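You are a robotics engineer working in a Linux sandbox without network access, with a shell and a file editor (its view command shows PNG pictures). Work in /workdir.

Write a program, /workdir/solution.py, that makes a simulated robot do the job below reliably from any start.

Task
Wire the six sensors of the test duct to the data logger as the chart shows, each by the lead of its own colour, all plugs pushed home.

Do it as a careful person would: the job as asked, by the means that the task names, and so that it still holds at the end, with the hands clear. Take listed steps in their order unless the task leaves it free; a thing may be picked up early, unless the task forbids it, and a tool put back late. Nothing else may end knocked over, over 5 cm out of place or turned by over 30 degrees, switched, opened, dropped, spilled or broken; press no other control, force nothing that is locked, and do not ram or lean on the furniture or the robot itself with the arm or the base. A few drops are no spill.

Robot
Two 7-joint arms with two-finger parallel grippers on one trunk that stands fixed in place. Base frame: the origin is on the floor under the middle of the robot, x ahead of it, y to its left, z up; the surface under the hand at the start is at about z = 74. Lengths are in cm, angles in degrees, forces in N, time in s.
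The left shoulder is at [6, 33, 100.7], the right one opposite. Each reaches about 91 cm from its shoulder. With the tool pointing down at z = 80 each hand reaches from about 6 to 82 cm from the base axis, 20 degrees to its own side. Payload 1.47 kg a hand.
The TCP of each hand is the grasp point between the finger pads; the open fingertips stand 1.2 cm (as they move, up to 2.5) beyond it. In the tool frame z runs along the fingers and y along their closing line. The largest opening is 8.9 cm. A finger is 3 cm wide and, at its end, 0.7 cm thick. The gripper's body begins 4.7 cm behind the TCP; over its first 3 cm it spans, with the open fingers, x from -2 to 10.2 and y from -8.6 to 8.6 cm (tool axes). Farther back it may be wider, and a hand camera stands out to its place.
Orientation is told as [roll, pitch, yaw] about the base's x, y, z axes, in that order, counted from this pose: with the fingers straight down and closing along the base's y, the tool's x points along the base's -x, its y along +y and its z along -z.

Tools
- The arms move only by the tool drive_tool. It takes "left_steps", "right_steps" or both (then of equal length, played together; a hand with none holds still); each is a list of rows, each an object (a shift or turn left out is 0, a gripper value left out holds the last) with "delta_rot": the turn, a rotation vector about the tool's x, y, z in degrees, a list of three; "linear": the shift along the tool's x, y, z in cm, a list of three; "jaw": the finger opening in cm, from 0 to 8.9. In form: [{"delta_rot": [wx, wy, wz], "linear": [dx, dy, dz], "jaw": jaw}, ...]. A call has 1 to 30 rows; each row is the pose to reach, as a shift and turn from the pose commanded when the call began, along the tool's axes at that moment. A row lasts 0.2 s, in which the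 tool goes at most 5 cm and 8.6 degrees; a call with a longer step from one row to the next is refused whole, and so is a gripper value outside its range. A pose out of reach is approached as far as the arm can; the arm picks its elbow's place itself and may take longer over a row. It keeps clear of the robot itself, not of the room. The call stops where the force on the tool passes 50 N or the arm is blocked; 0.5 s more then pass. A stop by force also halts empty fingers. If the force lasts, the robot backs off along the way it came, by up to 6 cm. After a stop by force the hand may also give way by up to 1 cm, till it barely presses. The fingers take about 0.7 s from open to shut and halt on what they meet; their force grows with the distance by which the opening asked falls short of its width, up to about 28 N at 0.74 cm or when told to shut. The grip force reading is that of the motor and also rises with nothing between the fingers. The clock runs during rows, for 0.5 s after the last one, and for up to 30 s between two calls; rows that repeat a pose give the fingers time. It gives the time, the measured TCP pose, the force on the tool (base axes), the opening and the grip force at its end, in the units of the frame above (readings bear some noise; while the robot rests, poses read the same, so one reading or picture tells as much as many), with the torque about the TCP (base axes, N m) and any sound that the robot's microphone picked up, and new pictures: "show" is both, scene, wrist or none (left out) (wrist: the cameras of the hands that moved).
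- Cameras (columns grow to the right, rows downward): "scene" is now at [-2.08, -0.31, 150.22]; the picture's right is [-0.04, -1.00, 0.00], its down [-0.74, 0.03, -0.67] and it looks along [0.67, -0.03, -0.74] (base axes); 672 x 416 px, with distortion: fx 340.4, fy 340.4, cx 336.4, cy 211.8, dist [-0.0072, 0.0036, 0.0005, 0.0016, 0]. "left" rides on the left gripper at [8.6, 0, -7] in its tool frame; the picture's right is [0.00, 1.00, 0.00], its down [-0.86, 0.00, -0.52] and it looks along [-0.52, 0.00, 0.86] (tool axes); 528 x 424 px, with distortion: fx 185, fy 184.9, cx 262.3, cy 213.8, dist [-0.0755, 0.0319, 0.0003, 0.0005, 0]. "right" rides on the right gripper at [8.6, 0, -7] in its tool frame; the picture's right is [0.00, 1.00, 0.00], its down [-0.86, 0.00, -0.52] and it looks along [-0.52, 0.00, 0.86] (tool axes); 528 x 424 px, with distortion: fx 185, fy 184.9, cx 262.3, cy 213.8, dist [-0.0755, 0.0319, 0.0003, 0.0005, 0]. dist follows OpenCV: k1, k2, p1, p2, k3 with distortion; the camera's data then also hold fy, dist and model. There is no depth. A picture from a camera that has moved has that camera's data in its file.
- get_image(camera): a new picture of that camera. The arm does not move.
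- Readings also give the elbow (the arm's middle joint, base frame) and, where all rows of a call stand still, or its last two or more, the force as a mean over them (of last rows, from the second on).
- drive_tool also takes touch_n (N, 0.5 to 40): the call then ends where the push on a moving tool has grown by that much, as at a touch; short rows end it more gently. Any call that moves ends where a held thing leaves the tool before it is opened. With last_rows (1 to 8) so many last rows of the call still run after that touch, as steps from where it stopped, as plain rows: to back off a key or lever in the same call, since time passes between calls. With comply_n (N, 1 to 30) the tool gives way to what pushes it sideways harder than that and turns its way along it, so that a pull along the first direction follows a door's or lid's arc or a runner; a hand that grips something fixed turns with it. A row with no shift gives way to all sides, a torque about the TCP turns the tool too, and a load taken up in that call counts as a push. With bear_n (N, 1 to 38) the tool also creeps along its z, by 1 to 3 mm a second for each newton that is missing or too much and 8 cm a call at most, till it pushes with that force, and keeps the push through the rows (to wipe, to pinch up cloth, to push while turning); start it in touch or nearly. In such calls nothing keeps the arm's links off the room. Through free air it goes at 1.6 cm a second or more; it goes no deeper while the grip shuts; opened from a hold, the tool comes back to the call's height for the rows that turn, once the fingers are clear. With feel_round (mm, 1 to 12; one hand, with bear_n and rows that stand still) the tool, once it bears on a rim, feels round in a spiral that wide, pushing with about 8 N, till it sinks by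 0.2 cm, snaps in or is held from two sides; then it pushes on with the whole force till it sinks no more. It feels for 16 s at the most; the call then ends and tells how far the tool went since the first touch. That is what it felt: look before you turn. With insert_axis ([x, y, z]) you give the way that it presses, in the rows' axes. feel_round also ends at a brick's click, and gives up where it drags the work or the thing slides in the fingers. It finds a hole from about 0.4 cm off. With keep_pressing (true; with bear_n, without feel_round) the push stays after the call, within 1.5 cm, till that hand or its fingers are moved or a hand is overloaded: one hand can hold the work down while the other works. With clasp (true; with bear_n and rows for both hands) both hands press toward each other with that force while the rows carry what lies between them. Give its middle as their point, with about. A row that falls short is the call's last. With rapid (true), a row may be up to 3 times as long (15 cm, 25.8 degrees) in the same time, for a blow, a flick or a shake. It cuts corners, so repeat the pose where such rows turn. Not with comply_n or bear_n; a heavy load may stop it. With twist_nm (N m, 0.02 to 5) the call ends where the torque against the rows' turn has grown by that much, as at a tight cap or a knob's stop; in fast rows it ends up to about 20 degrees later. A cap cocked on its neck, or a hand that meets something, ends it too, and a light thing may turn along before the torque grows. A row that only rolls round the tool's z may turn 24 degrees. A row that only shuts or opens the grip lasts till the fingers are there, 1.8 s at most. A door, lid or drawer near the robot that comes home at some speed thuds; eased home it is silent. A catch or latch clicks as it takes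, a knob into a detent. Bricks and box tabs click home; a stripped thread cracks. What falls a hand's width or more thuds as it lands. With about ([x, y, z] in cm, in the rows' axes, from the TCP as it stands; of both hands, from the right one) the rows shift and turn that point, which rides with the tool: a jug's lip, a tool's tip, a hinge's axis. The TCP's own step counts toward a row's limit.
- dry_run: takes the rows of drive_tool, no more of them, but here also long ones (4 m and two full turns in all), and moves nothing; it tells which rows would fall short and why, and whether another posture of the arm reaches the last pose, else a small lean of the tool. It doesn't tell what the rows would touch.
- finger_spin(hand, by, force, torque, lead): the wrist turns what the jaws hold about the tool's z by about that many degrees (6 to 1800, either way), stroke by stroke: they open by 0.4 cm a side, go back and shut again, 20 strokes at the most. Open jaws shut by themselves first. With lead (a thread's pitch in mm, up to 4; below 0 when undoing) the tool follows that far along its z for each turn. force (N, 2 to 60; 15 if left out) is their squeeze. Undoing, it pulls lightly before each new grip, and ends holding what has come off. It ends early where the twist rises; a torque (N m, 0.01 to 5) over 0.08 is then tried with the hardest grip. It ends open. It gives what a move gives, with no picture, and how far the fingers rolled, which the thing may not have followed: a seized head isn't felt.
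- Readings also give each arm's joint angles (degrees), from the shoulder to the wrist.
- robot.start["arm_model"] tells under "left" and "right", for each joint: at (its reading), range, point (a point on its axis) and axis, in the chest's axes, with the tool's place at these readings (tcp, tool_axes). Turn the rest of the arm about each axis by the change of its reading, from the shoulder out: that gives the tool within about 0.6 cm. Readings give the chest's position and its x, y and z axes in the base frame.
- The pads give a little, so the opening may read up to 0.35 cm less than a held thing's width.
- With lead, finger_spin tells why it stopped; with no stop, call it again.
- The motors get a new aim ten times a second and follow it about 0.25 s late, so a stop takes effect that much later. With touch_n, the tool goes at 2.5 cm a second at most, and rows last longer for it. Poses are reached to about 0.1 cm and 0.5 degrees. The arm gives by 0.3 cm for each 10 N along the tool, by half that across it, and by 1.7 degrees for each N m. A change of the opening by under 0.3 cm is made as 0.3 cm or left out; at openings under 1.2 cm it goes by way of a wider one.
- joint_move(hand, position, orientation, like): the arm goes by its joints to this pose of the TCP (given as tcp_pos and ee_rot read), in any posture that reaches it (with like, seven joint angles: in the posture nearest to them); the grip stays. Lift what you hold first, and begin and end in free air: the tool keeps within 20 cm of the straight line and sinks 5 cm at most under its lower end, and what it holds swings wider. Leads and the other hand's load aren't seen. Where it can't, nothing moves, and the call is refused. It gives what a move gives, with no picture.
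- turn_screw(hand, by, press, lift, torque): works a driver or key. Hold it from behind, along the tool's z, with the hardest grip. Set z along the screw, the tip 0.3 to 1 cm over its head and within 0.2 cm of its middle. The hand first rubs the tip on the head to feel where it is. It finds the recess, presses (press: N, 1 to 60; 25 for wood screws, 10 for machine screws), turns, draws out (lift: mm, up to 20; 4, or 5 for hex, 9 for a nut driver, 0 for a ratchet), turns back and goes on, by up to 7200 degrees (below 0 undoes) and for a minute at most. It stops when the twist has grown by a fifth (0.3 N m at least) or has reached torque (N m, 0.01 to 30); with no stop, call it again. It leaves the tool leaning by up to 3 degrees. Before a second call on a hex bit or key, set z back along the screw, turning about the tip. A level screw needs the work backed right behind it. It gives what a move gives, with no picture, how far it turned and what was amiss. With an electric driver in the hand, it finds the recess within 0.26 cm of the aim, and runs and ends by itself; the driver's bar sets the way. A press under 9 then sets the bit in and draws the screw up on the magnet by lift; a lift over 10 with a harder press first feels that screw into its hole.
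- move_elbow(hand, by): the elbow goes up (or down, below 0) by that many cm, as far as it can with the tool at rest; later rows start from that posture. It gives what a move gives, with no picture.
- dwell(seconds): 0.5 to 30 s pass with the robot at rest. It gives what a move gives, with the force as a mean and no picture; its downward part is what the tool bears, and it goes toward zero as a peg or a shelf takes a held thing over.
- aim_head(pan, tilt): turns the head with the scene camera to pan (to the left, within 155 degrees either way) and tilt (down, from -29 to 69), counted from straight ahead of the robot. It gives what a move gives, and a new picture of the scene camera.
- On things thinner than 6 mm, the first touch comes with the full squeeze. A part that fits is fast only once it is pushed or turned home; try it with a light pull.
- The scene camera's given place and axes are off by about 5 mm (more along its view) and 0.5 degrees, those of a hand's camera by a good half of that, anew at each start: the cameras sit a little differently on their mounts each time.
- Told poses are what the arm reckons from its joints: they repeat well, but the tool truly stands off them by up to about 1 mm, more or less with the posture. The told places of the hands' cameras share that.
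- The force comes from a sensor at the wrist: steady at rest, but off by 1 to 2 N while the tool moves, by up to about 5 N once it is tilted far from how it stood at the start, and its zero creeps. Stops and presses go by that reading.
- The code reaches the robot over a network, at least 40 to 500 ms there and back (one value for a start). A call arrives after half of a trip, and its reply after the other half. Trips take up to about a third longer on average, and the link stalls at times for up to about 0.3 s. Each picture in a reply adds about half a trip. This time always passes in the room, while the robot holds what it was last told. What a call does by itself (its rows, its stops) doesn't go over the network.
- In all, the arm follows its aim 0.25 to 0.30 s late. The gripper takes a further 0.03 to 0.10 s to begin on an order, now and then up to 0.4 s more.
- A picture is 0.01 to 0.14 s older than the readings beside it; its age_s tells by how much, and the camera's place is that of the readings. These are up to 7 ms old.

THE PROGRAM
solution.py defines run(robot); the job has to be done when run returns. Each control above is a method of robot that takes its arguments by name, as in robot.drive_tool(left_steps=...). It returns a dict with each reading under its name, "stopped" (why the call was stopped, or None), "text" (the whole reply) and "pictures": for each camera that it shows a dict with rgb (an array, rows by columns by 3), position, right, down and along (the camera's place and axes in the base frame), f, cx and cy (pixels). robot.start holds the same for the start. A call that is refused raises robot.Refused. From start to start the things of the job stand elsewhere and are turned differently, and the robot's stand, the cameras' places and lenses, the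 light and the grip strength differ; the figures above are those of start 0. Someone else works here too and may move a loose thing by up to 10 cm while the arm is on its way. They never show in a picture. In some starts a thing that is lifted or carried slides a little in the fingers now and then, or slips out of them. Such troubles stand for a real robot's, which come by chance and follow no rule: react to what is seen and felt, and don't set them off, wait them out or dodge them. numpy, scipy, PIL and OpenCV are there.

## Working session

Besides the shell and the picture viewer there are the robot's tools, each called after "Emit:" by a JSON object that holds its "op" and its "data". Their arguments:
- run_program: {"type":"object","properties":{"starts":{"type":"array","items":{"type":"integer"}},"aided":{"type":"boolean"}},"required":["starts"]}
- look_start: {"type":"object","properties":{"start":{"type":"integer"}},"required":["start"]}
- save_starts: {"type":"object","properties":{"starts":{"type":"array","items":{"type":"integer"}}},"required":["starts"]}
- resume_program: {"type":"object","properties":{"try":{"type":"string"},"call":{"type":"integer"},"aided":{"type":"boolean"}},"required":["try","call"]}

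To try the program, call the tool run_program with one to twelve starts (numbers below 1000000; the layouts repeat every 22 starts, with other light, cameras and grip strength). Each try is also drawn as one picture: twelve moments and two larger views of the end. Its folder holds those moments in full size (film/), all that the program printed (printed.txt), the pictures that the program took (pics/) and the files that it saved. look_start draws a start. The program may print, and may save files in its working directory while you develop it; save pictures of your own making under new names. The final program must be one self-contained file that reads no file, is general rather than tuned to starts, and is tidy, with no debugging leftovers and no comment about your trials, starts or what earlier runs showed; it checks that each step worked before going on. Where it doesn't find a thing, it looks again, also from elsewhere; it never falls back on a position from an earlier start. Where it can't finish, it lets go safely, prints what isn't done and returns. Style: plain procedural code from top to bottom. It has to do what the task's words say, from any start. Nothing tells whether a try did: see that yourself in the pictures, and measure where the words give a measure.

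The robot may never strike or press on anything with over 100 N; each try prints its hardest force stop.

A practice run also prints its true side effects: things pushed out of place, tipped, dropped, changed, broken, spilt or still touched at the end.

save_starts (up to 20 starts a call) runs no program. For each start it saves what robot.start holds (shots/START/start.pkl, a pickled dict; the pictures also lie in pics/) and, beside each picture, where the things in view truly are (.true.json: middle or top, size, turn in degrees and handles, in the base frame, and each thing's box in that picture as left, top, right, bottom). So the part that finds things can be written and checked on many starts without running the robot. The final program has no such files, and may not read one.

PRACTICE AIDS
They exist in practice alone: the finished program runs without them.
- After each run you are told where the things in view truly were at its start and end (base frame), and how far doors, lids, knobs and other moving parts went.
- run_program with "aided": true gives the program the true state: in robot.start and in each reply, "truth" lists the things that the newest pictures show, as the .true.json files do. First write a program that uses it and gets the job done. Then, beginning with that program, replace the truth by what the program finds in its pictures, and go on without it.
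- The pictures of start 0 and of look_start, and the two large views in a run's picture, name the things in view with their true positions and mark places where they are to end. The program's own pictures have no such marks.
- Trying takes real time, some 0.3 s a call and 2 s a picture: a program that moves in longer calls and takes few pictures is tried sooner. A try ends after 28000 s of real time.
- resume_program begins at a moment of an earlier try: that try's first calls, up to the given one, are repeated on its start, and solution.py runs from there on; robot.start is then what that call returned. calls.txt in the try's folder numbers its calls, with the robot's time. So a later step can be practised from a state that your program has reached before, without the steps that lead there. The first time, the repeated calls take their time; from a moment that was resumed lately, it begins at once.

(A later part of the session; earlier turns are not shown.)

```bash
cd /workdir && sed -n 420,900p solution.py
```

```text
        if any(sightings):
            rig, mount, _ = fit_rig(pictures, sightings, gap, rig, mount)
    sightings = [find_holes(camera(picture, mount), rig, 0.4) for picture in pictures]
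    if sum(len(holes) >= 2 for holes in sightings) < 3:
        return rig, mount, np.inf
    return fit_rig(pictures, sightings, gap, rig, mount)


def calibrate(pictures, rough):
    """The rig as one arm reckons it and that arm's camera mount, or None if the holes seen don't fit."""
    gap, fits = find_finger_gap(pictures), []
    for deeper in (0.5, -2.0, 3.0, -4.5):
        fits.append(calibrate_from(pictures, gap, rough + np.r_[deeper * heading(rough[3]), 0]))
        if fits[-1][2] < 0.9:
            break
    rig, mount, misfit = min(fits, key=lambda fit: fit[2])
    return (rig, mount) if misfit < 1.6 else None


def survey_rig(robot, world):
    """Find the rig from the head, then fix it for each arm with that hand's camera."""
    park(robot, world, HANDS)
    rough = find_rig_roughly(look(robot, world, 'scene'))
    for pan in (0, 20, -20):
        if rough is None:
            world['reply'] = robot.aim_head(pan=pan, tilt=48)
            rough = find_rig_roughly(look(robot, world, 'scene'))
    if rough is None:
        return False
    middle = {'left': SOCKET_LEFT[:CHANNELS].mean(), 'right': SOCKET_LEFT[CHANNELS:].mean() + 2}
    views = [(-12, 0, 17, 12, -25), (-9, 0, 14, 55, -10), (-6, -4, 11.5, 12, -10), (-7, 5, 11.5, 25, -12)]
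    guess = rough
    for aside in (0.0, 2.0, -3.0, 4.0):
        hands = [hand for hand in HANDS if hand not in world['rig']]
        pictures = {hand: [] for hand in hands}
        for depth, out, height, yaw, pitch in views * bool(hands):
            move(robot, world, {hand: [rig_pose(guess, depth, middle[hand] + (out + aside) * SIDE[hand], height,
                                                yaw * SIDE[hand], pitch)] for hand in hands},
                 jaw=SURVEY_JAW, rest=2, show='wrist')
            for hand in hands:
                pictures[hand].append(look(robot, world, hand))
        for hand in reversed(hands):
            found = calibrate(pictures[hand], guess)
            if found:
                world['rig'][hand], world['mount'][hand] = found
                guess = found[0] - np.r_[0.5 * heading(guess[3]), 0]
    park(robot, world, ['left'])
    if len(world['rig']) < len(HANDS) or np.linalg.norm((world['rig']['left'] - world['rig']['right'])[:3]) > 1:
        return False
    world['head_error'] = (rough - world['rig']['left'])[:3] + CAP_FRONT * heading(rough[3])
    return True


# ---------------------------------------------------------------- reading the chart

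GLYPHS = '''
..+##+. .+###+. .+###+. ..####. +#####+ .+###+. +#####+ .+###+.
.+###+. +##+##+ +#####+ .+####. +##+++. +#####+ ++####+ +#####+
.+###+. ##+.+## +#+++#+ .+####. +#+.... +#+.+#+ ...+##+ +#++##+
..+##+. ##+.+## .+..+#+ .+#+##. +#+.... +#+..+. ...+##. +#+.+#+
...##+. ....+## ...+##+ .#++##. +#####. +#+++.. ...+#+. +#####.
...##+. ...+##+ ...###. +#++##. +##+##+ +#####. ...##+. .#####.
...##+. ..+##+. ...+##+ +#..##. ....+## +##+##+ ..+##.. +##+##+
...##+. .+##+.. .+..+#+ ##++##. ....+## +#+.+#+ ..##+.. +#+.+#+
...##+. +##+... +#+.+#+ ######+ ++..+## +#+.+#+ ..##+.. +#+.+#+
...##+. ###.... +#+.+#+ +#####+ ##+.+## +#++##+ .+##... +#+++#+
...##+. ###++++ +#####+ ...+##+ +##+##+ +#####+ .+##... +#####+
...##+. ####### .#####. ....++. .+###+. .+###+. .+#+... .+###+.
'''


def digit_templates():
    """The digits 1 to 8 as the chart prints them, at ten pixels a centimetre."""
    lines = [line.split() for line in GLYPHS.strip().split('\n')]
    inks = [np.array([['.+#'.index(mark) for mark in line[k]] for line in lines], np.float32) for k in range(CHANNELS)]
    return [cv2.GaussianBlur(np.pad(cv2.resize(ink, (15, 26)), 3), (0, 0), 0.9) for ink in inks]


def name_colours(samples):
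    """The names of six colour samples, one of each colour, or None if they aren't that."""
    palest = (chroma(samples) / (samples.max(-1) + 1)).argmin()
    balanced = samples / (samples[palest] + 1)
    hues = hue_of(balanced)
    names = ['white'] * len(samples)
    for k, (name, (low, high)) in zip([k for k in np.argsort(hues) if k != palest], HUES.items()):
        if not low - 8 < hues[k] < high + 8 or chroma(balanced[k]) < 0.2 * balanced[k].max():
            return None
        names[k] = name
    return names


def name_digits(fits):
    """The digits, no two alike, that fit the chart's rows best, or None if another choice fits nearly as well."""
    rows, columns = linear_sum_assignment(fits, maximize=True)
    rivals = []
    for row, column in zip(rows, columns):
        without = fits.copy()
        without[row, column] = -1
        rivals.append(without[linear_sum_assignment(without, maximize=True)].sum())
    chosen = fits[rows, columns]
    return (columns + 1).tolist() if chosen.min() > 0.7 and chosen.sum() - max(rivals) > 0.015 else None


def read_chart(cam, rig):
    """The channel for each colour, from the chart that leans behind the duct; None unless all rows are clear."""
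    slope = np.array([np.sin(np.radians(19.6)), 0, np.cos(np.radians(19.6))])
    corner = np.array([19.6, 20, 15.4]) + 26 * slope
    image = rectify(cam, rig_to_base(rig, plane_points(corner, [0, -1, 0], -slope, 46, 32, 0.1)))[0]
    matches = np.array([cv2.dilate(cv2.matchTemplate(-image.mean(-1), digit, cv2.TM_CCOEFF_NORMED), np.ones((5, 5)))
                        for digit in digit_templates()])
    rows = np.round(38.5 * np.arange(len(COLOURS))).astype(int)
    any_digit = matches.max(0)[:, 320:]
    column_fit = sum(any_digit[row + 20:row + 90] for row in rows)
    top, column = np.unravel_index(column_fit.argmax(), column_fit.shape) + np.array([20, 0])
    fits = matches[:, top + rows, 320 + column].T
    swatches = np.array([np.median(image[top + row + 9:top + row + 23, column + 28:column + 52], (0, 1)) for row in rows])
    names, digits = name_colours(swatches), name_digits(fits)
    return dict(zip(names, digits)) if names and digits else None


def read_caps(cam, rig):
    """The colour of each sensor, from left to right."""
    spots = [[[depth, left + side, SENSOR_TOP] for depth in (1.0, 1.8, 2.6) for side in (-0.8, 0, 0.8)]
             for left in SOCKET_LEFT[CHANNELS:]]
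    pixels = project(cam, rig_to_base(rig, spots))
    return name_colours(np.median(sample(cam['rgb'], pixels), 1)) if in_picture(cam, pixels).all() else None


def read_wiring(robot, world):
    """The twelve connections to be made, each a colour and a socket; none if they can't be read."""
    rig, channels, caps = world['rig']['right'], None, None
    path = [rig_pose(rig, -8, -17, 24, -10, -20)]
    for view in ((2, -17, 30, -10, -33), (0, -15, 33, -5, -40), (4, -19, 28, -10, -28), (-3, -18, 26, -10, -36)):
        move(robot, world, {'right': path + [rig_pose(rig, *view)]}, jaw=8.9, rest=2, show='wrist')
        cam, path = camera(look(robot, world, 'right'), world['mount']['right']), []
        channels, caps = channels or read_chart(cam, rig), caps or read_caps(cam, rig)
        if channels and caps:
            return [{'colour': colour, 'socket': socket, 'done': False, 'tries': 0, 'rescues': 0}
                    for k, colour in enumerate(caps) for socket in (channels[colour] - 1, CHANNELS + k)]
    return []


# ---------------------------------------------------------------- finding the plugs

def bench_view(cam, rig, middle, size, cell, jaw=None, height=PLUG_RADIUS):
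    """A level map of what the camera shows around middle: each lead colour, dark spots, and what is in sight."""
    corner = np.array([middle[0] - size[0] / 2, middle[1] - size[1] / 2, rig[2] + height])
    points = plane_points(corner, [1, 0, 0], [0, 1, 0], size[0], size[1], cell)
    image, seen = rectify(cam, points)
    if jaw is not None:
        seen &= ~hidden_by_hand(cam, points, jaw)
    depth, left, _ = np.moveaxis(base_to_rig(rig, points), -1, 0)
    bench = seen & (depth < -1) & (depth > BENCH_EDGE + 2) & (np.abs(left + 5) < 55)
    if bench.sum() < 100:
        bench = seen | ~seen.any()
    image = cv2.GaussianBlur(image, (0, 0), 0.07 / cell)
    balanced = image / (np.median(image[bench], 0) + 1)
    grey = np.where(seen, np.clip(100 * balanced.mean(-1), 0, 255), 100).astype(np.uint8)
    broad = cv2.morphologyEx(grey, cv2.MORPH_OPEN, np.ones((2 * round(1.4 / cell) + 1,) * 2, np.uint8))
    ground = np.maximum(cv2.medianBlur(grey, 2 * round(2.6 / cell) + 1), broad)
    shade = balanced / (ground[..., None] / 100 + 0.02)
    vivid, hue = chroma(shade), hue_of(shade)
    maps = {name: vivid * ramp(hue, low - 3, low + 3) * ramp(hue, high + 3, high - 3)
            for name, (low, high) in HUES.items()}
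    maps['white'] = np.clip(shade.min(-1) - 1 - vivid, 0, None)
    for name, amount in maps.items():
        full = max(0.3, 0.85 * cv2.GaussianBlur(amount, (0, 0), 0.3 / cell)[bench].max())
        maps[name] = ramp(amount, 0.08, full) * seen
    busy = np.maximum(ramp(vivid, 0.2, 0.45), ramp(shade.min(-1), 1.2, 1.5))
    return {'corner': corner[:2], 'cell': cell, 'eye': cam['position'], 'seen': seen, 'depth': depth, 'left': left,
            'maps': maps, 'dark': ramp(shade.mean(-1), 0.95, 0.5) * seen, 'busy': busy * seen}


def read_view(view, layer, poses, spots):
    """A map's values at spots (along, across) of a plug in each of these poses (x, y, yaw)."""
    poses = np.atleast_2d(poses)
    cos, sin = np.cos(np.radians(poses[:, 2:])), np.sin(np.radians(poses[:, 2:]))
    places = np.stack([poses[:, :1] + cos * spots[:, 0] - sin * spots[:, 1],
                       poses[:, 1:2] + sin * spots[:, 0] + cos * spots[:, 1]], -1)
    return sample(layer, (places - view['corner']) / view['cell'])


def patch(along, across, step=0.2):
    """Spots that fill a box (along: from, to) and its mirror image (across: from, to) about a plug's axis."""
    rows, columns = (np.linspace(low, high, max(1, round((high - low) / step) + 1)) for low, high in (along, across))
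    return np.array([[row, side * column] for row in rows for column in columns for side in (1, -1)])


def plug_scores(view, colour, poses):
    """How well a coloured body, a dark boot and the start of a cord fit at these poses of the body's middle."""
    def mean(layer, along, across):
        return read_view(view, layer, poses, patch(along, across)).mean(1)
    tint = view['maps'][colour]
    body = mean(tint, (-1.0, 1.0), (0.1, 0.65)) - 0.7 * mean(tint, (-1.0, 1.0), (0.9, 1.5))
    ends = mean(tint, (-2.0, -1.3), (0.1, 0.7)) + (colour != 'white') * mean(tint, (1.3, 1.9), (0.1, 0.7))
    beyond = mean(tint, (3.0, 4.2), (0.0, 0.4))
    boot = mean(view['dark'], (-1.95, -1.25), (0.0, 0.25)) - 0.5 * mean(view['dark'], (-1.95, -1.25), (0.6, 1.0))
    cord = mean(tint, (-3.4, -2.4), (0.05, 0.1)) - mean(tint, (-3.4, -2.4), (0.5, 0.9))
    collar = mean(view['maps']['white'], (1.3, 2.3), (0.0, 0.25))
    return body - 0.45 * ends - 0.3 * beyond + 0.6 * boot + 0.35 * cord + 0.25 * collar


def fit_plug(view, colour, pose, spans):
    """The best pose near this one, sought in ever finer steps (cm, degrees), and its score."""
    for shift, turn, turns in spans:
        steps = np.arange(-2, 3) * shift
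        poses = pose + np.stack(np.meshgrid(steps, steps, np.arange(-turns, turns + 1) * turn), -1).reshape(-1, 3)
        scores = plug_scores(view, colour, poses)
        pose = poses[scores.argmax()]
    return np.r_[pose[:2], wrap(pose[2])], float(scores.max())


def distinct(plugs, apart):
    """The clearest of each group of sightings that show one and the same plug."""
    plugs = sorted(plugs, key=lambda plug: -plug['score'])
    boots = [plug['pose'][:2] - 1.6 * heading(plug['pose'][2])[:2] for plug in plugs]
    return [plug for k, plug in enumerate(plugs)
            if all(other['colour'] != plug['colour'] or np.linalg.norm(boots[k] - boot) > apart
                   for other, boot in zip(plugs[:k], boots))]


def find_plugs(view, colour, least):
    """Loose plugs of this colour in the view, the clearest first, each with its pose (x, y, yaw) and score.

    Beside the rig, where other things are kept, a sighting counts for less.
    """
    cell = view['cell']
    blobs = cv2.GaussianBlur(view['maps'][colour].astype(np.float32), (0, 0), 0.55 / cell)
    peaks = blobs == cv2.dilate(blobs, np.ones((2 * round(0.8 / cell) + 1,) * 2, np.uint8))
    before_rig = (view['left'] > -43) & (view['left'] < 34)
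    free_bench = (view['depth'] < np.where(before_rig, 0.2, 2.0)) & (view['depth'] > BENCH_EDGE - 3)
    doubt = 0.4 * (~before_rig & (view['depth'] > -3))
    rows, columns = np.nonzero(peaks & (blobs > 0.3) & free_bench)
    plugs = []
    for k in np.argsort(-blobs[rows, columns])[:30]:
        place = view['corner'] + cell * np.array([columns[k], rows[k]])
        pose, score = fit_plug(view, colour, np.r_[place, 0], [(0.3, 18, 10)])
        if score > 0.7 * least:
            pose, score = fit_plug(view, colour, pose, [(0.12, 5, 3), (0.04, 1.5, 3)])
        score -= doubt[rows[k], columns[k]]
        if score > least:
            plugs.append({'colour': colour, 'pose': pose, 'score': score})
    return distinct(plugs, 2.2)


def trace_cord(view, plug):
    """Poses along the plug's cord, a centimetre apart, as far as it can be followed."""
    pose = plug['pose'] - np.r_[3.5 * heading(plug['pose'][2])[:2], 0]
    poses = []
    for _ in range(22):
        options = pose + np.array([[0, 0, turn] for turn in range(-35, 36, 5)])
        fits = read_view(view, view['maps'][plug['colour']], options, patch((-2.6, -0.4), (0.0, 0.2))).mean(1)
        if fits.max() < 0.15:
            break
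        pose = options[fits.argmax()]
        pose = pose - np.r_[heading(pose[2])[:2], 0]
        poses.append(pose)
    return poses


def loose_in_view(world, view, colours, least):
    """The plugs of these colours in the view, but for those that sit in their sockets."""
    rig, eye = world['rig']['left'], view['eye']
    plugs = [plug for colour in colours for plug in find_plugs(view, colour, least)]
    for end in world['ends']:
        place = rig_to_base(rig, [SEATED_DEPTH - PIN_TIP, SOCKET_LEFT[end['socket']], SOCKET_HEIGHT])
        image = eye + (place - eye) * (eye[2] - rig[2] - PLUG_RADIUS) / (eye[2] - place[2])
        plugs = [plug for plug in plugs if not (end['done'] and plug['colour'] == end['colour']
                                                and np.linalg.norm(plug['pose'][:2] - image[:2]) < 2.2)]
    return plugs


def locate(robot, world, hand, plug, radius):
    """The plug as the hand's camera shows it within radius of where it was seen, or None; and the view."""
    def distance(other):
        return np.linalg.norm(other['pose'][:2] - plug['pose'][:2])

    cam = camera(look(robot, world, hand), world['mount'][hand])
    view = bench_view(cam, world['rig'][hand], plug['pose'], (2 * radius + 16,) * 2, 0.1, JAW)
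    plugs = [other for other in loose_in_view(world, view, [plug['colour']], 0.9)
             if distance(other) < min(radius, (other['score'] - 0.9) / 0.04)]
    return max(plugs, key=lambda other: other['score'] - 0.04 * distance(other), default=None), view


def clutter(view, colour):
    """A map of the other leads, in which what is out of sight counts a little as well."""
    others = np.max([layer for name, layer in view['maps'].items() if name != colour], 0)
    return np.maximum(ramp(others, 0.2, 0.6), 0.05 * ~view['seen'])


# ---------------------------------------------------------------- taking a plug from the bench

def hand_outline(jaw):
    """Points on the fingers, the gripper's body and the hand camera, in the tool's frame."""
    points = []
    for z in np.arange(2.5, -12.1, -0.68):
        wide = np.interp(-z, [-2.5, 0, 4.3], [jaw / 2 + 0.7, jaw / 2 + 1.5, 6.4])
        thick = np.interp(-z, [1, 4.3], [1.5, 2.2])
        points += [[x, y, z] for x in np.array([-1, 0, 1]) * np.interp(-z, [1, 4.3], [1.5, 0.7]) for y in (-wide, wide)]
        points += [[x, y, z] for x in (-thick, thick) for y in np.linspace(-1, 1, 7) * min(wide, 4)]
    points += [[x, y, z] for x in (5, 7.5, 10.2) for y in (-2.4, -1, 0, 1, 2.4) for z in (-4.7, -7, -10)]
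    return np.array(points + [[-5.7, y, z] for y in (-2.5, 0, 2.5) for z in (-8.6, -11)])


def clearance(world, hand, poses, jaw=JAW):
    """The least gap between the hand in these poses and the logger, the sensors and what is plugged in."""
    boxes = [[[0, -3.2, -1], [14, 32.5, LOGGER_TOP]], [[0, -41.2, -1], [14, -3.2, SENSOR_TOP]]]
    for end in world['ends']:
        if end['done']:
            middle = np.array([-2.1, SOCKET_LEFT[end['socket']], SOCKET_HEIGHT])
            boxes.append([middle - [2.1, 0.75, 0.75], middle + [2.1, 0.75, 0.75]])
    boxes, outline = np.array(boxes), hand_outline(jaw)
    points = base_to_rig(world['rig'][hand], np.concatenate([pose[:3] + outline @ tool_axes(pose).T for pose in poses]))
    gaps = np.maximum(boxes[:, 0] - points[:, None], points[:, None] - boxes[:, 1])
    return np.linalg.norm(np.maximum(gaps, 0), axis=-1).min()


def own_hand(socket):
    return 'left' if socket < CHANNELS else 'right'


def hand_yaw(hand, yaw):
    """The same heading, counted the way round that this hand's wrist can turn."""
    return wrap(yaw - 140 * SIDE[hand]) + 140 * SIDE[hand]


def bench_pose(rig, place, angles, jaw):
    """The pose with the fingertips on the bench and their middle line through a plug's axis at place."""
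    axes = tool_axes(np.r_[0, 0, 0, angles])
    tips = np.array([[x, side * (jaw / 2 + 0.7), 2.5] for x in (-1.5, 1.5) for side in (1, -1)])
    height = -(tips @ axes[2]).min()
    return np.r_[place[:2] - axes[:2, 2] * (PLUG_RADIUS - height) / axes[2, 2], rig[2] + height, angles]


def grasp_pose(world, hand, spot, pitch=-5):
    """The most upright pose round a plug or cord at spot (x, y, yaw) that keeps the hand off the rig, or None."""
    place = spot[:2] - 0.15 * heading(spot[2])[:2]
    for lean, slant in [(lean, pitch) for lean in (0, 5, -5, 10, -10, 14, -14)] + [(0, -11), (8, -11), (-8, -11)]:
        pose = bench_pose(world['rig'][hand], place, [hand_yaw(hand, spot[2]), lean, slant], JAW)
        if clearance(world, hand, [backed(pose, back) for back in (0, 1.5, 3, 5.5)]) > 0.45:
            return pose
    return None


def hover_pose(world, hand, spot):
    return np.r_[spot[:2], world['rig'][hand][2] + TRAVEL_HEIGHT, hand_yaw(hand, spot[2]), 0, -5]


def depth_and_left(rig, spot):
    return base_to_rig(rig, np.r_[spot[:2], rig[2]])[:2]


def on_open_bench(world, hand, spot):
    """Whether a plug at this spot would lie on the bench, with room to spare for the hand."""
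    depth, left = depth_and_left(world['rig'][hand], spot)
    nearer = spot + 0.8 * heading(world['rig'][hand][3])
    return BENCH_EDGE + 4 < depth < -5 and -62 < left < 52 and grasp_pose(world, hand, nearer) is not None


def feel_down(robot, world, hand, pose, height, touch=3):
    """Lower the open fingers to this height over a pose, or till they touch. Tells the height reached."""
    if not move(robot, world, {hand: [backed(pose, 1.9)]}, exact=True):
        drive(robot, world, {hand: [backed(pose, height)]}, step=0.28, touch_n=touch)
    return measured(world, hand)[0][2] - pose[2]


def holding(world, hand):
    return 1.1 < world['reply'][hand + '_gripper_width'] < 1.7


def put_down(robot, world, hand, pose):
    """Lay the held plug on the bench at a grasp's pose and let go."""
    height = world['rig'][hand][2] + CARRY_HEIGHT
    if holding(world, hand):
        move(robot, world, {hand: [at_height(world['pose'][hand], height), backed(pose, height - pose[2]),
                                   backed(pose, 2.0)]}, step=3)
    if holding(world, hand) and pose_error(world, hand, pose)[0] < 3:
        drive(robot, world, {hand: [pose]}, step=0.3, touch_n=3)
    set_jaw(robot, world, hand, JAW)


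def rake(robot, world, hand, plug, view):
    """With shut, slanting fingers, draw the cord of a plug that lies too near the rig out on to the open bench."""
    rig = world['rig'][hand]
    if depth_and_left(rig, plug['pose'])[0] < -9:
        return False
    inward, choices = heading(rig[3]), []
    for k, spot in enumerate(trace_cord(view, plug)):
        across = heading(spot[2] + 90) * np.sign(heading(spot[2] + 90) @ inward + 1e-6)
        depth, left = depth_and_left(rig, spot + (2.4 - across @ inward) * across)
        start = bench_pose(rig, rig_to_base(rig, [min(depth, -1.15), left, 0]),
                           [rig[3] + 90 * SIDE[hand], -39 * SIDE[hand], 0], 0)
        if depth < 1.0 and clearance(world, hand, [backed(start, up) for up in (0, 2, 4, 7)], 0) > 0.1:
            choices.append((max(depth, -0.4) + 0.02 * k, spot, across, start))
    if not choices:
        return False
    cost, spot, across, start = min(choices, key=lambda choice: choice[0])
    way = -(across + inward) / np.linalg.norm(across + inward)
    needed = next((k for k in np.arange(2, 9, 0.5) if on_open_bench(world, hand, plug['pose'] + k * way)), 9)
    length = needed + 0.2 * np.linalg.norm(spot[:2] - plug['pose'][:2]) + 0.3
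    rise(robot, world, hand)
    if not move(robot, world, {hand: [backed(start, 16), backed(start, 3)]}, jaw=0):
        low = backed(start, feel_down(robot, world, hand, start, -0.4) + 0.05)
        drive(robot, world, {hand: [low, shifted(low, length * way)]}, step=0.5, rest=1, touch_n=DRAG_LIMIT)
        move(robot, world, {hand: [shifted(world['pose'][hand], UP - 1.2 * way)]})
    return True


def towing_shift(world, hand, plug, view, pose, way):
    """The shift, within a right angle of this way, that takes a plug to the clearest spot by a clear path; or None."""
    others, spot = clutter(view, plug['colour']), plug['pose']
    shifts = np.array([reach * heading(way + turn) for reach in (3, 4.5, 6, 8, 10) for turn in range(-90, 91, 15)])
    costs = read_view(view, others, spot + shifts, patch((-2.4, 2.6), (0.1, 2.7))).mean(1)
    for part in (0.35, 0.7):
        costs += 0.2 * read_view(view, others, spot + part * shifts, patch((-5, 2), (0.1, 0.7))).mean(1)
    costs += 0.03 * np.array([max(0, BENCH_EDGE + 8 - depth_and_left(world['rig'][hand], spot + shift)[0])
                              for shift in shifts])
    for shift in shifts[np.argsort(costs + 0.003 * np.linalg.norm(shifts, axis=1))]:
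        if on_open_bench(world, hand, spot + shift) and clearance(
                world, hand, [backed(shifted(pose, part * shift), 1) for part in (0.3, 0.6, 1)]) > 0.3:
            return shift
    return None


def pinch_and_draw(robot, world, hand, plug, view, spots, way):
    """Pinch a lead at the clearest of these spots and draw its plug about this way. Tells whether it did."""
    others, choices = clutter(view, plug['colour']), []
    for k, spot in enumerate(spots):
        pose = grasp_pose(world, hand, spot, 0)
        beside = read_view(view, others, spot, patch((-1.9, 1.9), (0.1, 1.9))).mean()
        if (pose is not None and abs(pose[4]) <= 10 and beside < 0.25
                and depth_and_left(world['rig'][hand], spot)[0] > BENCH_EDGE + 1.5):
            choices.append((beside + 0.006 * k + 0.002 * abs(pose[4]), pose))
    if not choices:
        return False
    cost, pose = min(choices, key=lambda choice: choice[0])
    shift = towing_shift(world, hand, plug, view, pose, way)
    rise(robot, world, hand)
    if shift is None or move(robot, world, {hand: [backed(pose, 13), backed(pose, 4)]}, jaw=JAW):
        return False
    height = feel_down(robot, world, hand, pose, -0.3, 6)
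    width = set_jaw(robot, world, hand, 0) if height < 0.7 else 0
    if width > 0.15:
        goal = shifted(pose, shift)
        drive(robot, world, {hand: [backed(pose, 1.2), backed(goal, 1.2), backed(goal, 0.6)]},
              step=0.5, rest=1, touch_n=DRAG_LIMIT)
    set_jaw(robot, world, hand, JAW)
    return width > 0.15


def tow(robot, world, hand, plug, view):
    """Draw a plug backward or aside by its cord."""
    return pinch_and_draw(robot, world, hand, plug, view, trace_cord(view, plug), plug['pose'][2] + 180)


def tug(robot, world, hand, plug, view):
    """Draw a plug forward or aside by its metal nose."""
    nose = plug['pose'] + 2.9 * heading(plug['pose'][2])
    return pinch_and_draw(robot, world, hand, plug, view, [nose], plug['pose'][2])


def nudge(robot, world, hand, plug, view):
    """Straddle a crowded plug, above the cords, and shove it aside to where the bench is clearer."""
    def busy(along, across):
        spots = patch(along, across, 0.15)
        values = read_view(view, view['busy'], plug['pose'], spots)[0]
        return np.array([values[spots[:, 1] > 0].mean(), values[spots[:, 1] < 0].mean()])

    pose = grasp_pose(world, hand, plug['pose'])
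    shoves = np.array([2.3 * heading(plug['pose'][2] + turn) for turn in (90, -90)])
    costs = busy((-2, 2), (0.95, 1.9)) + busy((-2.5, 2.5), (1.9, 3.9))
    costs += [3 * (not on_open_bench(world, hand, plug['pose'] + shove)) for shove in shoves]
    shove = shoves[costs.argmin()]
    if pose is None or abs(pose[4]) > 5 or costs.min() >= 3:
        return False
    for along in sorted((0, -1.6, 1.6, -2.8, 2.8),
                        key=lambda along: busy((along - 1.6, along + 1.6), (1.0, 1.8)).sum() + 0.12 * abs(along))[:2]:
        start = shifted(pose, along * heading(plug['pose'][2]))
        if clearance(world, hand, [backed(start, 0.7), backed(shifted(start, shove), 0.7)]) < 0.3:
            continue
        rise(robot, world, hand)
```

```bash
cd /workdir && sed -n 900,1342p solution.py
```

```text
        rise(robot, world, hand)
        move(robot, world, {hand: [backed(start, 13), backed(start, 4)]}, jaw=JAW)
        height = feel_down(robot, world, hand, start, 0.7, 6)
        if height < 1.0:
            low = backed(start, height + 0.05)
            drive(robot, world, {hand: [low, shifted(low, shove)]}, step=0.4, rest=1, touch_n=DRAG_LIMIT)
            return True
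    return False


def look_from_above(robot, world, hand, plug):
    """Find the plug again near where it was seen, from over it or else from nearer the robot. Gives it and the view."""
    rise(robot, world, hand)
    for aside in (0, 7):
        pose = shifted(hover_pose(world, hand, plug['pose']), -aside * heading(world['rig'][hand][3]))
        move(robot, world, {hand: [pose]}, jaw=JAW, rest=1, show='wrist')
        found, view = locate(robot, world, hand, plug, 12)
        if found:
            return found, view
    world['phantoms'].append(plug)
    return None, view


def close_on_plug(robot, world, hand, plug, view, pitch, bold):
    """Feel down round the plug and grip it. With another lead in the way only if bold, and then above its cord.

    Gives the grip, with the pin's tip in the tool's frame, or None.
    """
    pose = grasp_pose(world, hand, plug['pose'], pitch)
    crowded = read_view(view, view['busy'], plug['pose'], patch((-1.8, 1.5), (1.0, 1.7), 0.14)).mean() > 0.03
    bold = bold and pose is not None and abs(pose[4]) <= 5
    if pose is None or (crowded and not bold):
        return None
    touched = feel_down(robot, world, hand, pose, -0.3, 6 if bold else 3)
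    if touched > (0.6 if bold else 0.25):
        return None
    crowded |= touched > 0.25
    drive(robot, world, {hand: [backed(pose, max(0.42 if crowded else 0.08, touched + 0.1))]})
    width = set_jaw(robot, world, hand, 0)
    if not 1.25 < width < (1.52 if crowded else 1.62):
        set_jaw(robot, world, hand, JAW)
        return None
    place, axes = measured(world, hand)
    tip = np.r_[plug['pose'][:2], world['rig'][hand][2] + PLUG_RADIUS] + PIN_TIP * heading(plug['pose'][2])
    return {'tip': (axes.T @ (tip - place)) * [1, 0, 1], 'pitch': pose[5], 'from': pose, 'crowded': crowded}


def pick_up(robot, world, hand, plug, style):
    """Look at the plug from above and from close by and grip it.

    One that lies too near the rig or another lead is first moved clear, by another means each time.
    """
    means = [tow, tug, nudge, rake]
    for attempt in range(6):
        plug, wide_view = look_from_above(robot, world, hand, plug)
        if plug is None:
            return None
        pose = grasp_pose(world, hand, plug['pose'], style['pitch'])
        if pose is not None:
            if move(robot, world, {hand: [backed(pose, 13), backed(pose, 5.5)]}, rest=1, show='wrist'):
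                return None
            found, view = locate(robot, world, hand, plug, 1.5)
            if found is None or abs(wrap(found['pose'][2] - plug['pose'][2])) > 15:
                continue
            grip = close_on_plug(robot, world, hand, found, view, style['pitch'], attempt >= 2)
            if grip:
                return {**style, **grip}
        for _ in range(len(means)):
            means.append(means.pop(0))
            if means[-1](robot, world, hand, plug, wide_view):
                break
        else:
            if pose is None or attempt >= 2:
                return None
    return None


def sweep(robot, world, hand, start, path):
    """Lower the shut fingers at start and lead them just over the bench through the path, unless something holds them."""
    if move(robot, world, {hand: [backed(start, 14), backed(start, 3)]}, jaw=0):
        return
    height = feel_down(robot, world, hand, start, -0.4) + 0.12
    for pose in path:
        goal = backed(pose, height)
        while drive(robot, world, {hand: [at_height(world['pose'][hand], goal[2]), goal]}, step=1.0, touch_n=6):
            goal[2] += 0.05
            if np.linalg.norm(force(world, hand)[:2]) > 4 or goal[2] > pose[2] + height + 0.22:
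                return


def haul(robot, world, socket, crossing):
    """Bring up the free end of a lead that hangs from this socket over the bench's edge, crossing it there.

    The shut fingers sweep along the edge and then inward, and the cord runs round them as round a post.
    """
    side = -SIDE[own_hand(socket)]
    corner, goal = (SOCKET_LEFT[socket] + side * (LEAD_LENGTH - spare) for spare in (26, 14))
    stations = [(BENCH_EDGE + 1.7, crossing - 6 * side), (BENCH_EDGE + 1.7, corner), (BENCH_EDGE + 17, goal)]
    for hand in HANDS[::side]:
        rig = world['rig'][hand]
        start, *path = (bench_pose(rig, rig_to_base(rig, [depth, left, 0]), [rig[3] + 90 * SIDE[hand], 0, 0], 0)
                        for depth, left in stations)
        if in_reach(robot, world, hand, [backed(start, 14), start] + path):
            sweep(robot, world, hand, start, path)
            park(robot, world, [hand])
            return


# ---------------------------------------------------------------- plugging in

def socket_pose(rig, socket, grip, depth, offset=(0.0, 0.0)):
    """The pose that has the held pin's tip this deep in a socket, offset to the left and upward."""
    pose = np.r_[0, 0, 0, rig[3], grip['lean'], grip['pitch']]
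    tip = rig_to_base(rig, [depth, SOCKET_LEFT[socket] + offset[0], SOCKET_HEIGHT + 0.08 + offset[1]])
    return shifted(pose, tip - tool_axes(pose) @ grip['tip'])


def tip_place(world, hand, grip):
    place, axes = measured(world, hand)
    return base_to_rig(world['rig'][hand], place + axes @ grip['tip'])


def socket_style(robot, world, hand, socket):
    """How this hand has to slant to push into a socket with reach to spare, or None if it can't."""
    if (hand, socket) not in world['styles']:
        rig = world['rig'][hand]
        away = np.sign(socket_points(rig)[socket][1] - 33 * SIDE[hand])
        world['styles'][hand, socket] = None
        for lean, pitch in ((0, -5), (12, -5), (22, -5), (26, -10)):
            style = {'lean': lean * away, 'pitch': pitch, 'tip': np.array([-2.85, 0, 2.0])}
            if in_reach(robot, world, hand, [shifted(socket_pose(rig, socket, style, -4), 6 * UP),
                                             socket_pose(rig, socket, style, -1), socket_pose(rig, socket, style, 4.5)]):
                world['styles'][hand, socket] = style
                break
    return world['styles'][hand, socket]


def snapped(world):
    return 'snap' in world['reply']['text']


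def find_hole(robot, world, hand, socket, grip):
    """Touch the panel with the pin and press lightly here and there till it sinks in."""
    rig = world['rig'][hand]
    offset = np.array([world['aside'][hand], 0.0])
    touched = drive(robot, world, {hand: [socket_pose(rig, socket, grip, 1.6, offset)]}, step=0.2, touch_n=3)
    face = tip_place(world, hand, grip)[0]
    if snapped(world):
        return True
    if not touched or not holding(world, hand) or face < -1.0:
        return False
    path = []
    for spot in offset + 0.36 * np.array([(0, 0), (0, 1), (0, -1), (1, 0), (-1, 0), (0, 2), (0, -2), (1, 1), (-1, 1),
                                          (1, -1), (-1, -1), (0, 3), (0, -3)]):
        path += [socket_pose(rig, socket, grip, face - 0.4, spot)] * bool(path) * 2
        drive(robot, world, {hand: path + [socket_pose(rig, socket, grip, face + 0.75, spot)]}, step=0.25, rest=1)
        sunk = tip_place(world, hand, grip)[0] - face
        if not holding(world, hand):
            return False
        if snapped(world) or sunk > 0.1:
            return True
        face = min(face, face + sunk)
        path = [socket_pose(rig, socket, grip, face - 0.4, spot)] * 2
    return False


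def push_home(robot, world, hand):
    """Push on along the socket till the plug snaps in. Each time that it doesn't, the next push may be firmer."""
    inward = heading(world['rig'][hand][3])
    for advance in [0.5] + [0.25] * 8:
        if snapped(world) or -force(world, hand) @ inward > world['push'] or not holding(world, hand):
            break
        if drive(robot, world, {hand: [shifted(world['pose'][hand], advance * inward)]}, step=0.2, rest=1):
            break
    if not snapped(world):
        world['push'] = min(world['push'] + 3, PUSH_LIMIT)
    return snapped(world)


def let_go(robot, world, hand):
    """Take the push off, open the fingers and draw them clear."""
    place = measured(world, hand)[0]
    drive(robot, world, {hand: [np.r_[place, world['pose'][hand][3:]]]}, step=0.5)
    set_jaw(robot, world, hand, JAW)
    rise(robot, world, hand)


def withdraw(robot, world, hand, grip):
    """Draw a plug that didn't go home back from the panel and lay it down where it can be taken anew."""
    depth = tip_place(world, hand, grip)[0]
    if depth > -2:
        move(robot, world, {hand: [shifted(world['pose'][hand], -(depth + 4) * heading(world['rig'][hand][3]))]}, step=0.5)
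    put_down(robot, world, hand, grip['from'])


def plug_in(robot, world, hand, socket, grip):
    """Carry the held plug to its socket and push it home; if that fails, lay it down again."""
    rig, start = world['rig'][hand], world['pose'][hand]
    height = rig[2] + CARRY_HEIGHT
    from_edge = max(0, -21 - base_to_rig(rig, start[:3])[0]) * heading(rig[3])
    lift = [backed(start, 2), shifted(backed(start, 4), from_edge), shifted(backed(start, height - start[2]), from_edge)]
    before = socket_pose(rig, socket, grip, -1.3, (world['aside'][hand], 0))
    above = at_height(socket_pose(rig, socket, grip, -3.0), height)
    stopped = move(robot, world, {hand: lift + [above, shifted(before, UP - 0.5 * heading(rig[3])), before]},
                   step=3, exact=True, rest=1, show='wrist', **({'touch_n': 6} if grip['crowded'] else {}))
    if (not stopped and holding(world, hand) and find_hole(robot, world, hand, socket, grip)
            and push_home(robot, world, hand)):
        found = tip_place(world, hand, grip) - [0, SOCKET_LEFT[socket], SOCKET_HEIGHT]
        world['aside'][hand] += 0.6 * (found[1] - world['aside'][hand])
        let_go(robot, world, hand)
        return True
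    withdraw(robot, world, hand, grip)
    return False


# ---------------------------------------------------------------- checking the sockets

def seated_gap(cam, rig, end):
    """How far the plug in this socket is from home, or None if the picture shows no such plug there."""
    home = rig_to_base(rig, [SEATED_DEPTH - PIN_TIP, SOCKET_LEFT[end['socket']], 0])
    view = bench_view(cam, rig, home, (20, 20), 0.1, JAW, SOCKET_HEIGHT)
    gaps, asides, turns = (grid.ravel() for grid in np.meshgrid(np.arange(-0.4, 1.9, 0.05),
                                                                np.linspace(-0.3, 0.3, 5), np.linspace(-10, 10, 5)))
    places = home - gaps[:, None] * heading(rig[3]) + asides[:, None] * heading(rig[3] + 90)
    scores = plug_scores(view, end['colour'], np.c_[places[:, :2], rig[3] + turns])
    return gaps[scores.argmax()] if scores.max() > 0.65 else None


def inspect(robot, world, end):
    """Look down on a socket, if need be from two places, and tell how far its plug is from home, or None."""
    hand = own_hand(end['socket'])
    rig = world['rig'][hand]
    for aside in (1, 6):
        pose = rig_pose(rig, -4, SOCKET_LEFT[end['socket']] + aside * SIDE[hand], TRAVEL_HEIGHT, 0, -12)
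        move(robot, world, {hand: [pose]}, jaw=JAW, rest=1, show='wrist')
        gap = seated_gap(camera(look(robot, world, hand), world['mount'][hand]), rig, end)
        if gap is not None:
            break
    return gap


def reseat(robot, world, end, gap):
    """Grip a plug that sits in its socket, and push it home or else take it out. Tells whether it is home."""
    hand = own_hand(end['socket'])
    rig, style = world['rig'][hand], socket_style(robot, world, hand, end['socket'])
    if style is None:
        return False
    spare = rig_to_base(rig, [-14, SOCKET_LEFT[end['socket']], 0])
    grip = {**style, 'from': bench_pose(rig, spare, [rig[3], 0, style['pitch']], JAW)}
    pose = socket_pose(rig, end['socket'], grip, SEATED_DEPTH - gap, (world['aside'][hand], 0))
    home = False
    if not move(robot, world, {hand: [backed(pose, 11), backed(pose, 4)]}, jaw=JAW) \
            and feel_down(robot, world, hand, pose, 0) < 0.4:
        set_jaw(robot, world, hand, 0)
        home = holding(world, hand) and (push_home(robot, world, hand) or (end['done'] and gap < 2 * PROUD))
        if not home:
            withdraw(robot, world, hand, grip)
    let_go(robot, world, hand)
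    return home


def check_socket(robot, world, end):
    """Note whether this socket's plug is home; one that is there but in doubt is pushed again."""
    gap = inspect(robot, world, end)
    end['done'] = gap is not None and ((end['done'] and gap < PROUD) or reseat(robot, world, end, gap))


def check_sockets(robot, world):
    for hand in HANDS:
        for end in sorted(world['ends'], key=lambda end: end['socket']):
            if own_hand(end['socket']) == hand:
                check_socket(robot, world, end)
        park(robot, world, [hand])


# ---------------------------------------------------------------- the job

def belief(world, plug):
    """A sighting's score, less for each time that a closer look found no such plug at that place."""
    return plug['score'] - 0.5 * sum(other['colour'] == plug['colour']
                                     and np.linalg.norm(other['pose'][:2] - plug['pose'][:2]) < 4
                                     for other in world['phantoms'])


def pair_up(world, plugs):
    """Give each open connection one of the plugs seen: of two loose ends, the left one goes to the logger."""
    rig, pairs = world['rig']['left'], []
    for colour in COLOURS:
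        ends = [end for end in world['ends'] if end['colour'] == colour and not end['done']]
        seen = sorted((plug for plug in plugs if plug['colour'] == colour and belief(world, plug) > 0.5),
                      key=lambda plug: -belief(world, plug))[:len(ends)]
        for plug in seen:
            plug['depth'], plug['left'] = depth_and_left(rig, plug['pose'])
        if len(seen) < len(ends) and seen and seen[0]['left'] < -5:
            ends = ends[1:]
        pairs += zip(ends, sorted(seen, key=lambda plug: -plug['left']))
    return [(end, plug) for end, plug in pairs if end['tries'] < 9]


def next_pair(world, pairs):
    """Work outward from the rig, and don't fill a socket over a plug that still lies under it.

    A lead near the bench's edge begins with the end that leaves less slack, lest a loop drag the other end off.
    """
    def slack(end, plug):
        return (plug['left'] - SOCKET_LEFT[end['socket']]) * SIDE[own_hand(end['socket'])]

    def cost(pair):
        end, plug = pair
        covered = [other['depth'] > -11 and abs(other['left'] - SOCKET_LEFT[end['socket']]) < 5
                   for _, other in pairs if other is not plug]
        second = plug['depth'] < -14 and any(other[0]['colour'] == end['colour'] and slack(*other) < slack(*pair)
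                                             for other in pairs)
        return -plug['depth'] + 12 * sum(covered) + 15 * second + 10 * end['tries'] + 30 * (belief(world, plug) < 0.9)
    return min(pairs, key=cost)


def open_colours(world):
    return sorted({end['colour'] for end in world['ends'] if not end['done']})


def head_view(robot, world):
    rig = world['rig']['left']
    cam = camera(look(robot, world, 'scene'))
    cam['position'] = cam['position'] - world['head_error']
    return bench_view(cam, rig, rig_to_base(rig, [-16, -5, 0]), (52, 140), 0.2)


def search_bench(robot, world):
    """The loose plugs of the leads not yet connected, as the hands' cameras see them on a sweep over the bench."""
    plugs = []
    for hand, stations in (('left', (40, 20, 0)), ('right', (-52, -34, -16))):
        rig = world['rig'][hand]
        for left in stations:
            move(robot, world, {hand: [rig_pose(rig, -11, left, TRAVEL_HEIGHT + 4, 0, 5)]}, jaw=JAW, rest=1, show='wrist')
            cam = camera(look(robot, world, hand), world['mount'][hand])
            view = bench_view(cam, rig, rig_to_base(rig, [-16, left, 0]), (40, 32), 0.1, JAW)
            plugs += loose_in_view(world, view, open_colours(world), 0.95)
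        park(robot, world, [hand])
    return distinct(plugs, 4.0)


def hand_for(robot, world, end, plug):
    """The hand that reaches both the plug and its socket, or None."""
    for hand in sorted(HANDS, key=lambda hand: hand != own_hand(end['socket'])):
        above = hover_pose(world, hand, plug['pose'])
        if socket_style(robot, world, hand, end['socket']) and in_reach(robot, world, hand, [above, backed(above, -14)]):
            return hand
    world['phantoms'].append(plug)
    return None


def connect(robot, world, end, plug):
    """Take this plug to its socket and note whether it has snapped in."""
    end['tries'] += 1
    hand = hand_for(robot, world, end, plug)
    if hand is None:
        return
    grip = pick_up(robot, world, hand, plug, socket_style(robot, world, hand, end['socket']))
    end['done'] = bool(grip) and plug_in(robot, world, hand, end['socket'], grip)
    park(robot, world, [hand])
    if grip and not end['done']:
        check_socket(robot, world, end)
        park(robot, world, [own_hand(end['socket'])])


def secure_plug_at_edge(robot, world, pairs):
    """Draw a plug that lies at the bench's edge inward, before it slides off. Tells whether there was one."""
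    for end, plug in pairs:
        if plug['depth'] < BENCH_EDGE + 2 and belief(world, plug) > 0.85 and end['rescues'] < 3:
            end['rescues'] += 1
            hand = hand_for(robot, world, end, plug)
            if hand:
                plug, view = look_from_above(robot, world, hand, plug)
                if plug and not tow(robot, world, hand, plug, view):
                    tug(robot, world, hand, plug, view)
                park(robot, world, [hand])
            return True
    return False


def recover_hanging_end(robot, world, view):
    """Haul in a lead that is plugged in at one end and runs over the bench's edge. Tells whether there was one."""
    rig, lefts = world['rig']['left'], np.arange(-60, 50, 0.5)
    spots = np.array([np.r_[rig_to_base(rig, [BENCH_EDGE, left, 0])[:2], rig[3]] for left in lefts])
    for end in world['ends']:
        other = next(other for other in world['ends'] if other['colour'] == end['colour'] and other is not end)
        if other['done'] and not end['done'] and end['rescues'] < 6:
            tint = cv2.dilate(view['maps'][end['colour']], np.ones((7, 7), np.uint8))
            across = read_view(view, tint, spots, patch((-2.5, 1.5), (0, 0))).mean(1)
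            if across.max() > 0.15:
                end['rescues'] += 1
                haul(robot, world, other['socket'], lefts[across.argmax()])
                return True
    return False


def connect_loose_plugs(robot, world):
    """Plug in one loose end after another, looking anew each time, since the leads drag each other along."""
    while open_colours(world):
        view = head_view(robot, world)
        pairs = (pair_up(world, loose_in_view(world, view, open_colours(world), 0.65))
                 or pair_up(world, search_bench(robot, world)))
        if pairs and not secure_plug_at_edge(robot, world, pairs):
            end, plug = next_pair(world, pairs)
            connect(robot, world, end, plug)
        elif not pairs and not recover_hanging_end(robot, world, view):
            return


def wire(robot, world):
    if not survey_rig(robot, world):
        print('Nothing is wired: the logger and the sensors were not found.')
        return
    world['ends'] = read_wiring(robot, world)
    park(robot, world, ['right'])
    if not world['ends']:
        print('Nothing is wired: the chart could not be read.')
        return
    for _ in range(3):
        connect_loose_plugs(robot, world)
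        check_sockets(robot, world)
        if not open_colours(world):
            print('All six leads are plugged home at both ends.')
            return


def run(robot):
    world = {'reply': robot.start, 'pose': {hand: np.zeros(6) for hand in HANDS}, 'rig': {}, 'mount': {},
             'aside': {hand: 0.0 for hand in HANDS}, 'push': FIRST_PUSH, 'styles': {}, 'phantoms': [], 'ends': []}
    for hand in HANDS:
        adopt_measured(world, hand)
    try:
        wire(robot, world)
    except robot.Refused as refusal:
        print(f'The job is broken off, since the robot refused a move: {refusal}')
        for hand in HANDS:
            adopt_measured(world, hand)
            let_go(robot, world, hand)
    for end in world['ends']:
        if not end['done']:
            place = f"logger channel {end['socket'] + 1}" if end['socket'] < CHANNELS else 'its sensor'
            print(f"Not done: the {end['colour']} lead is not plugged home at {place}.")
```

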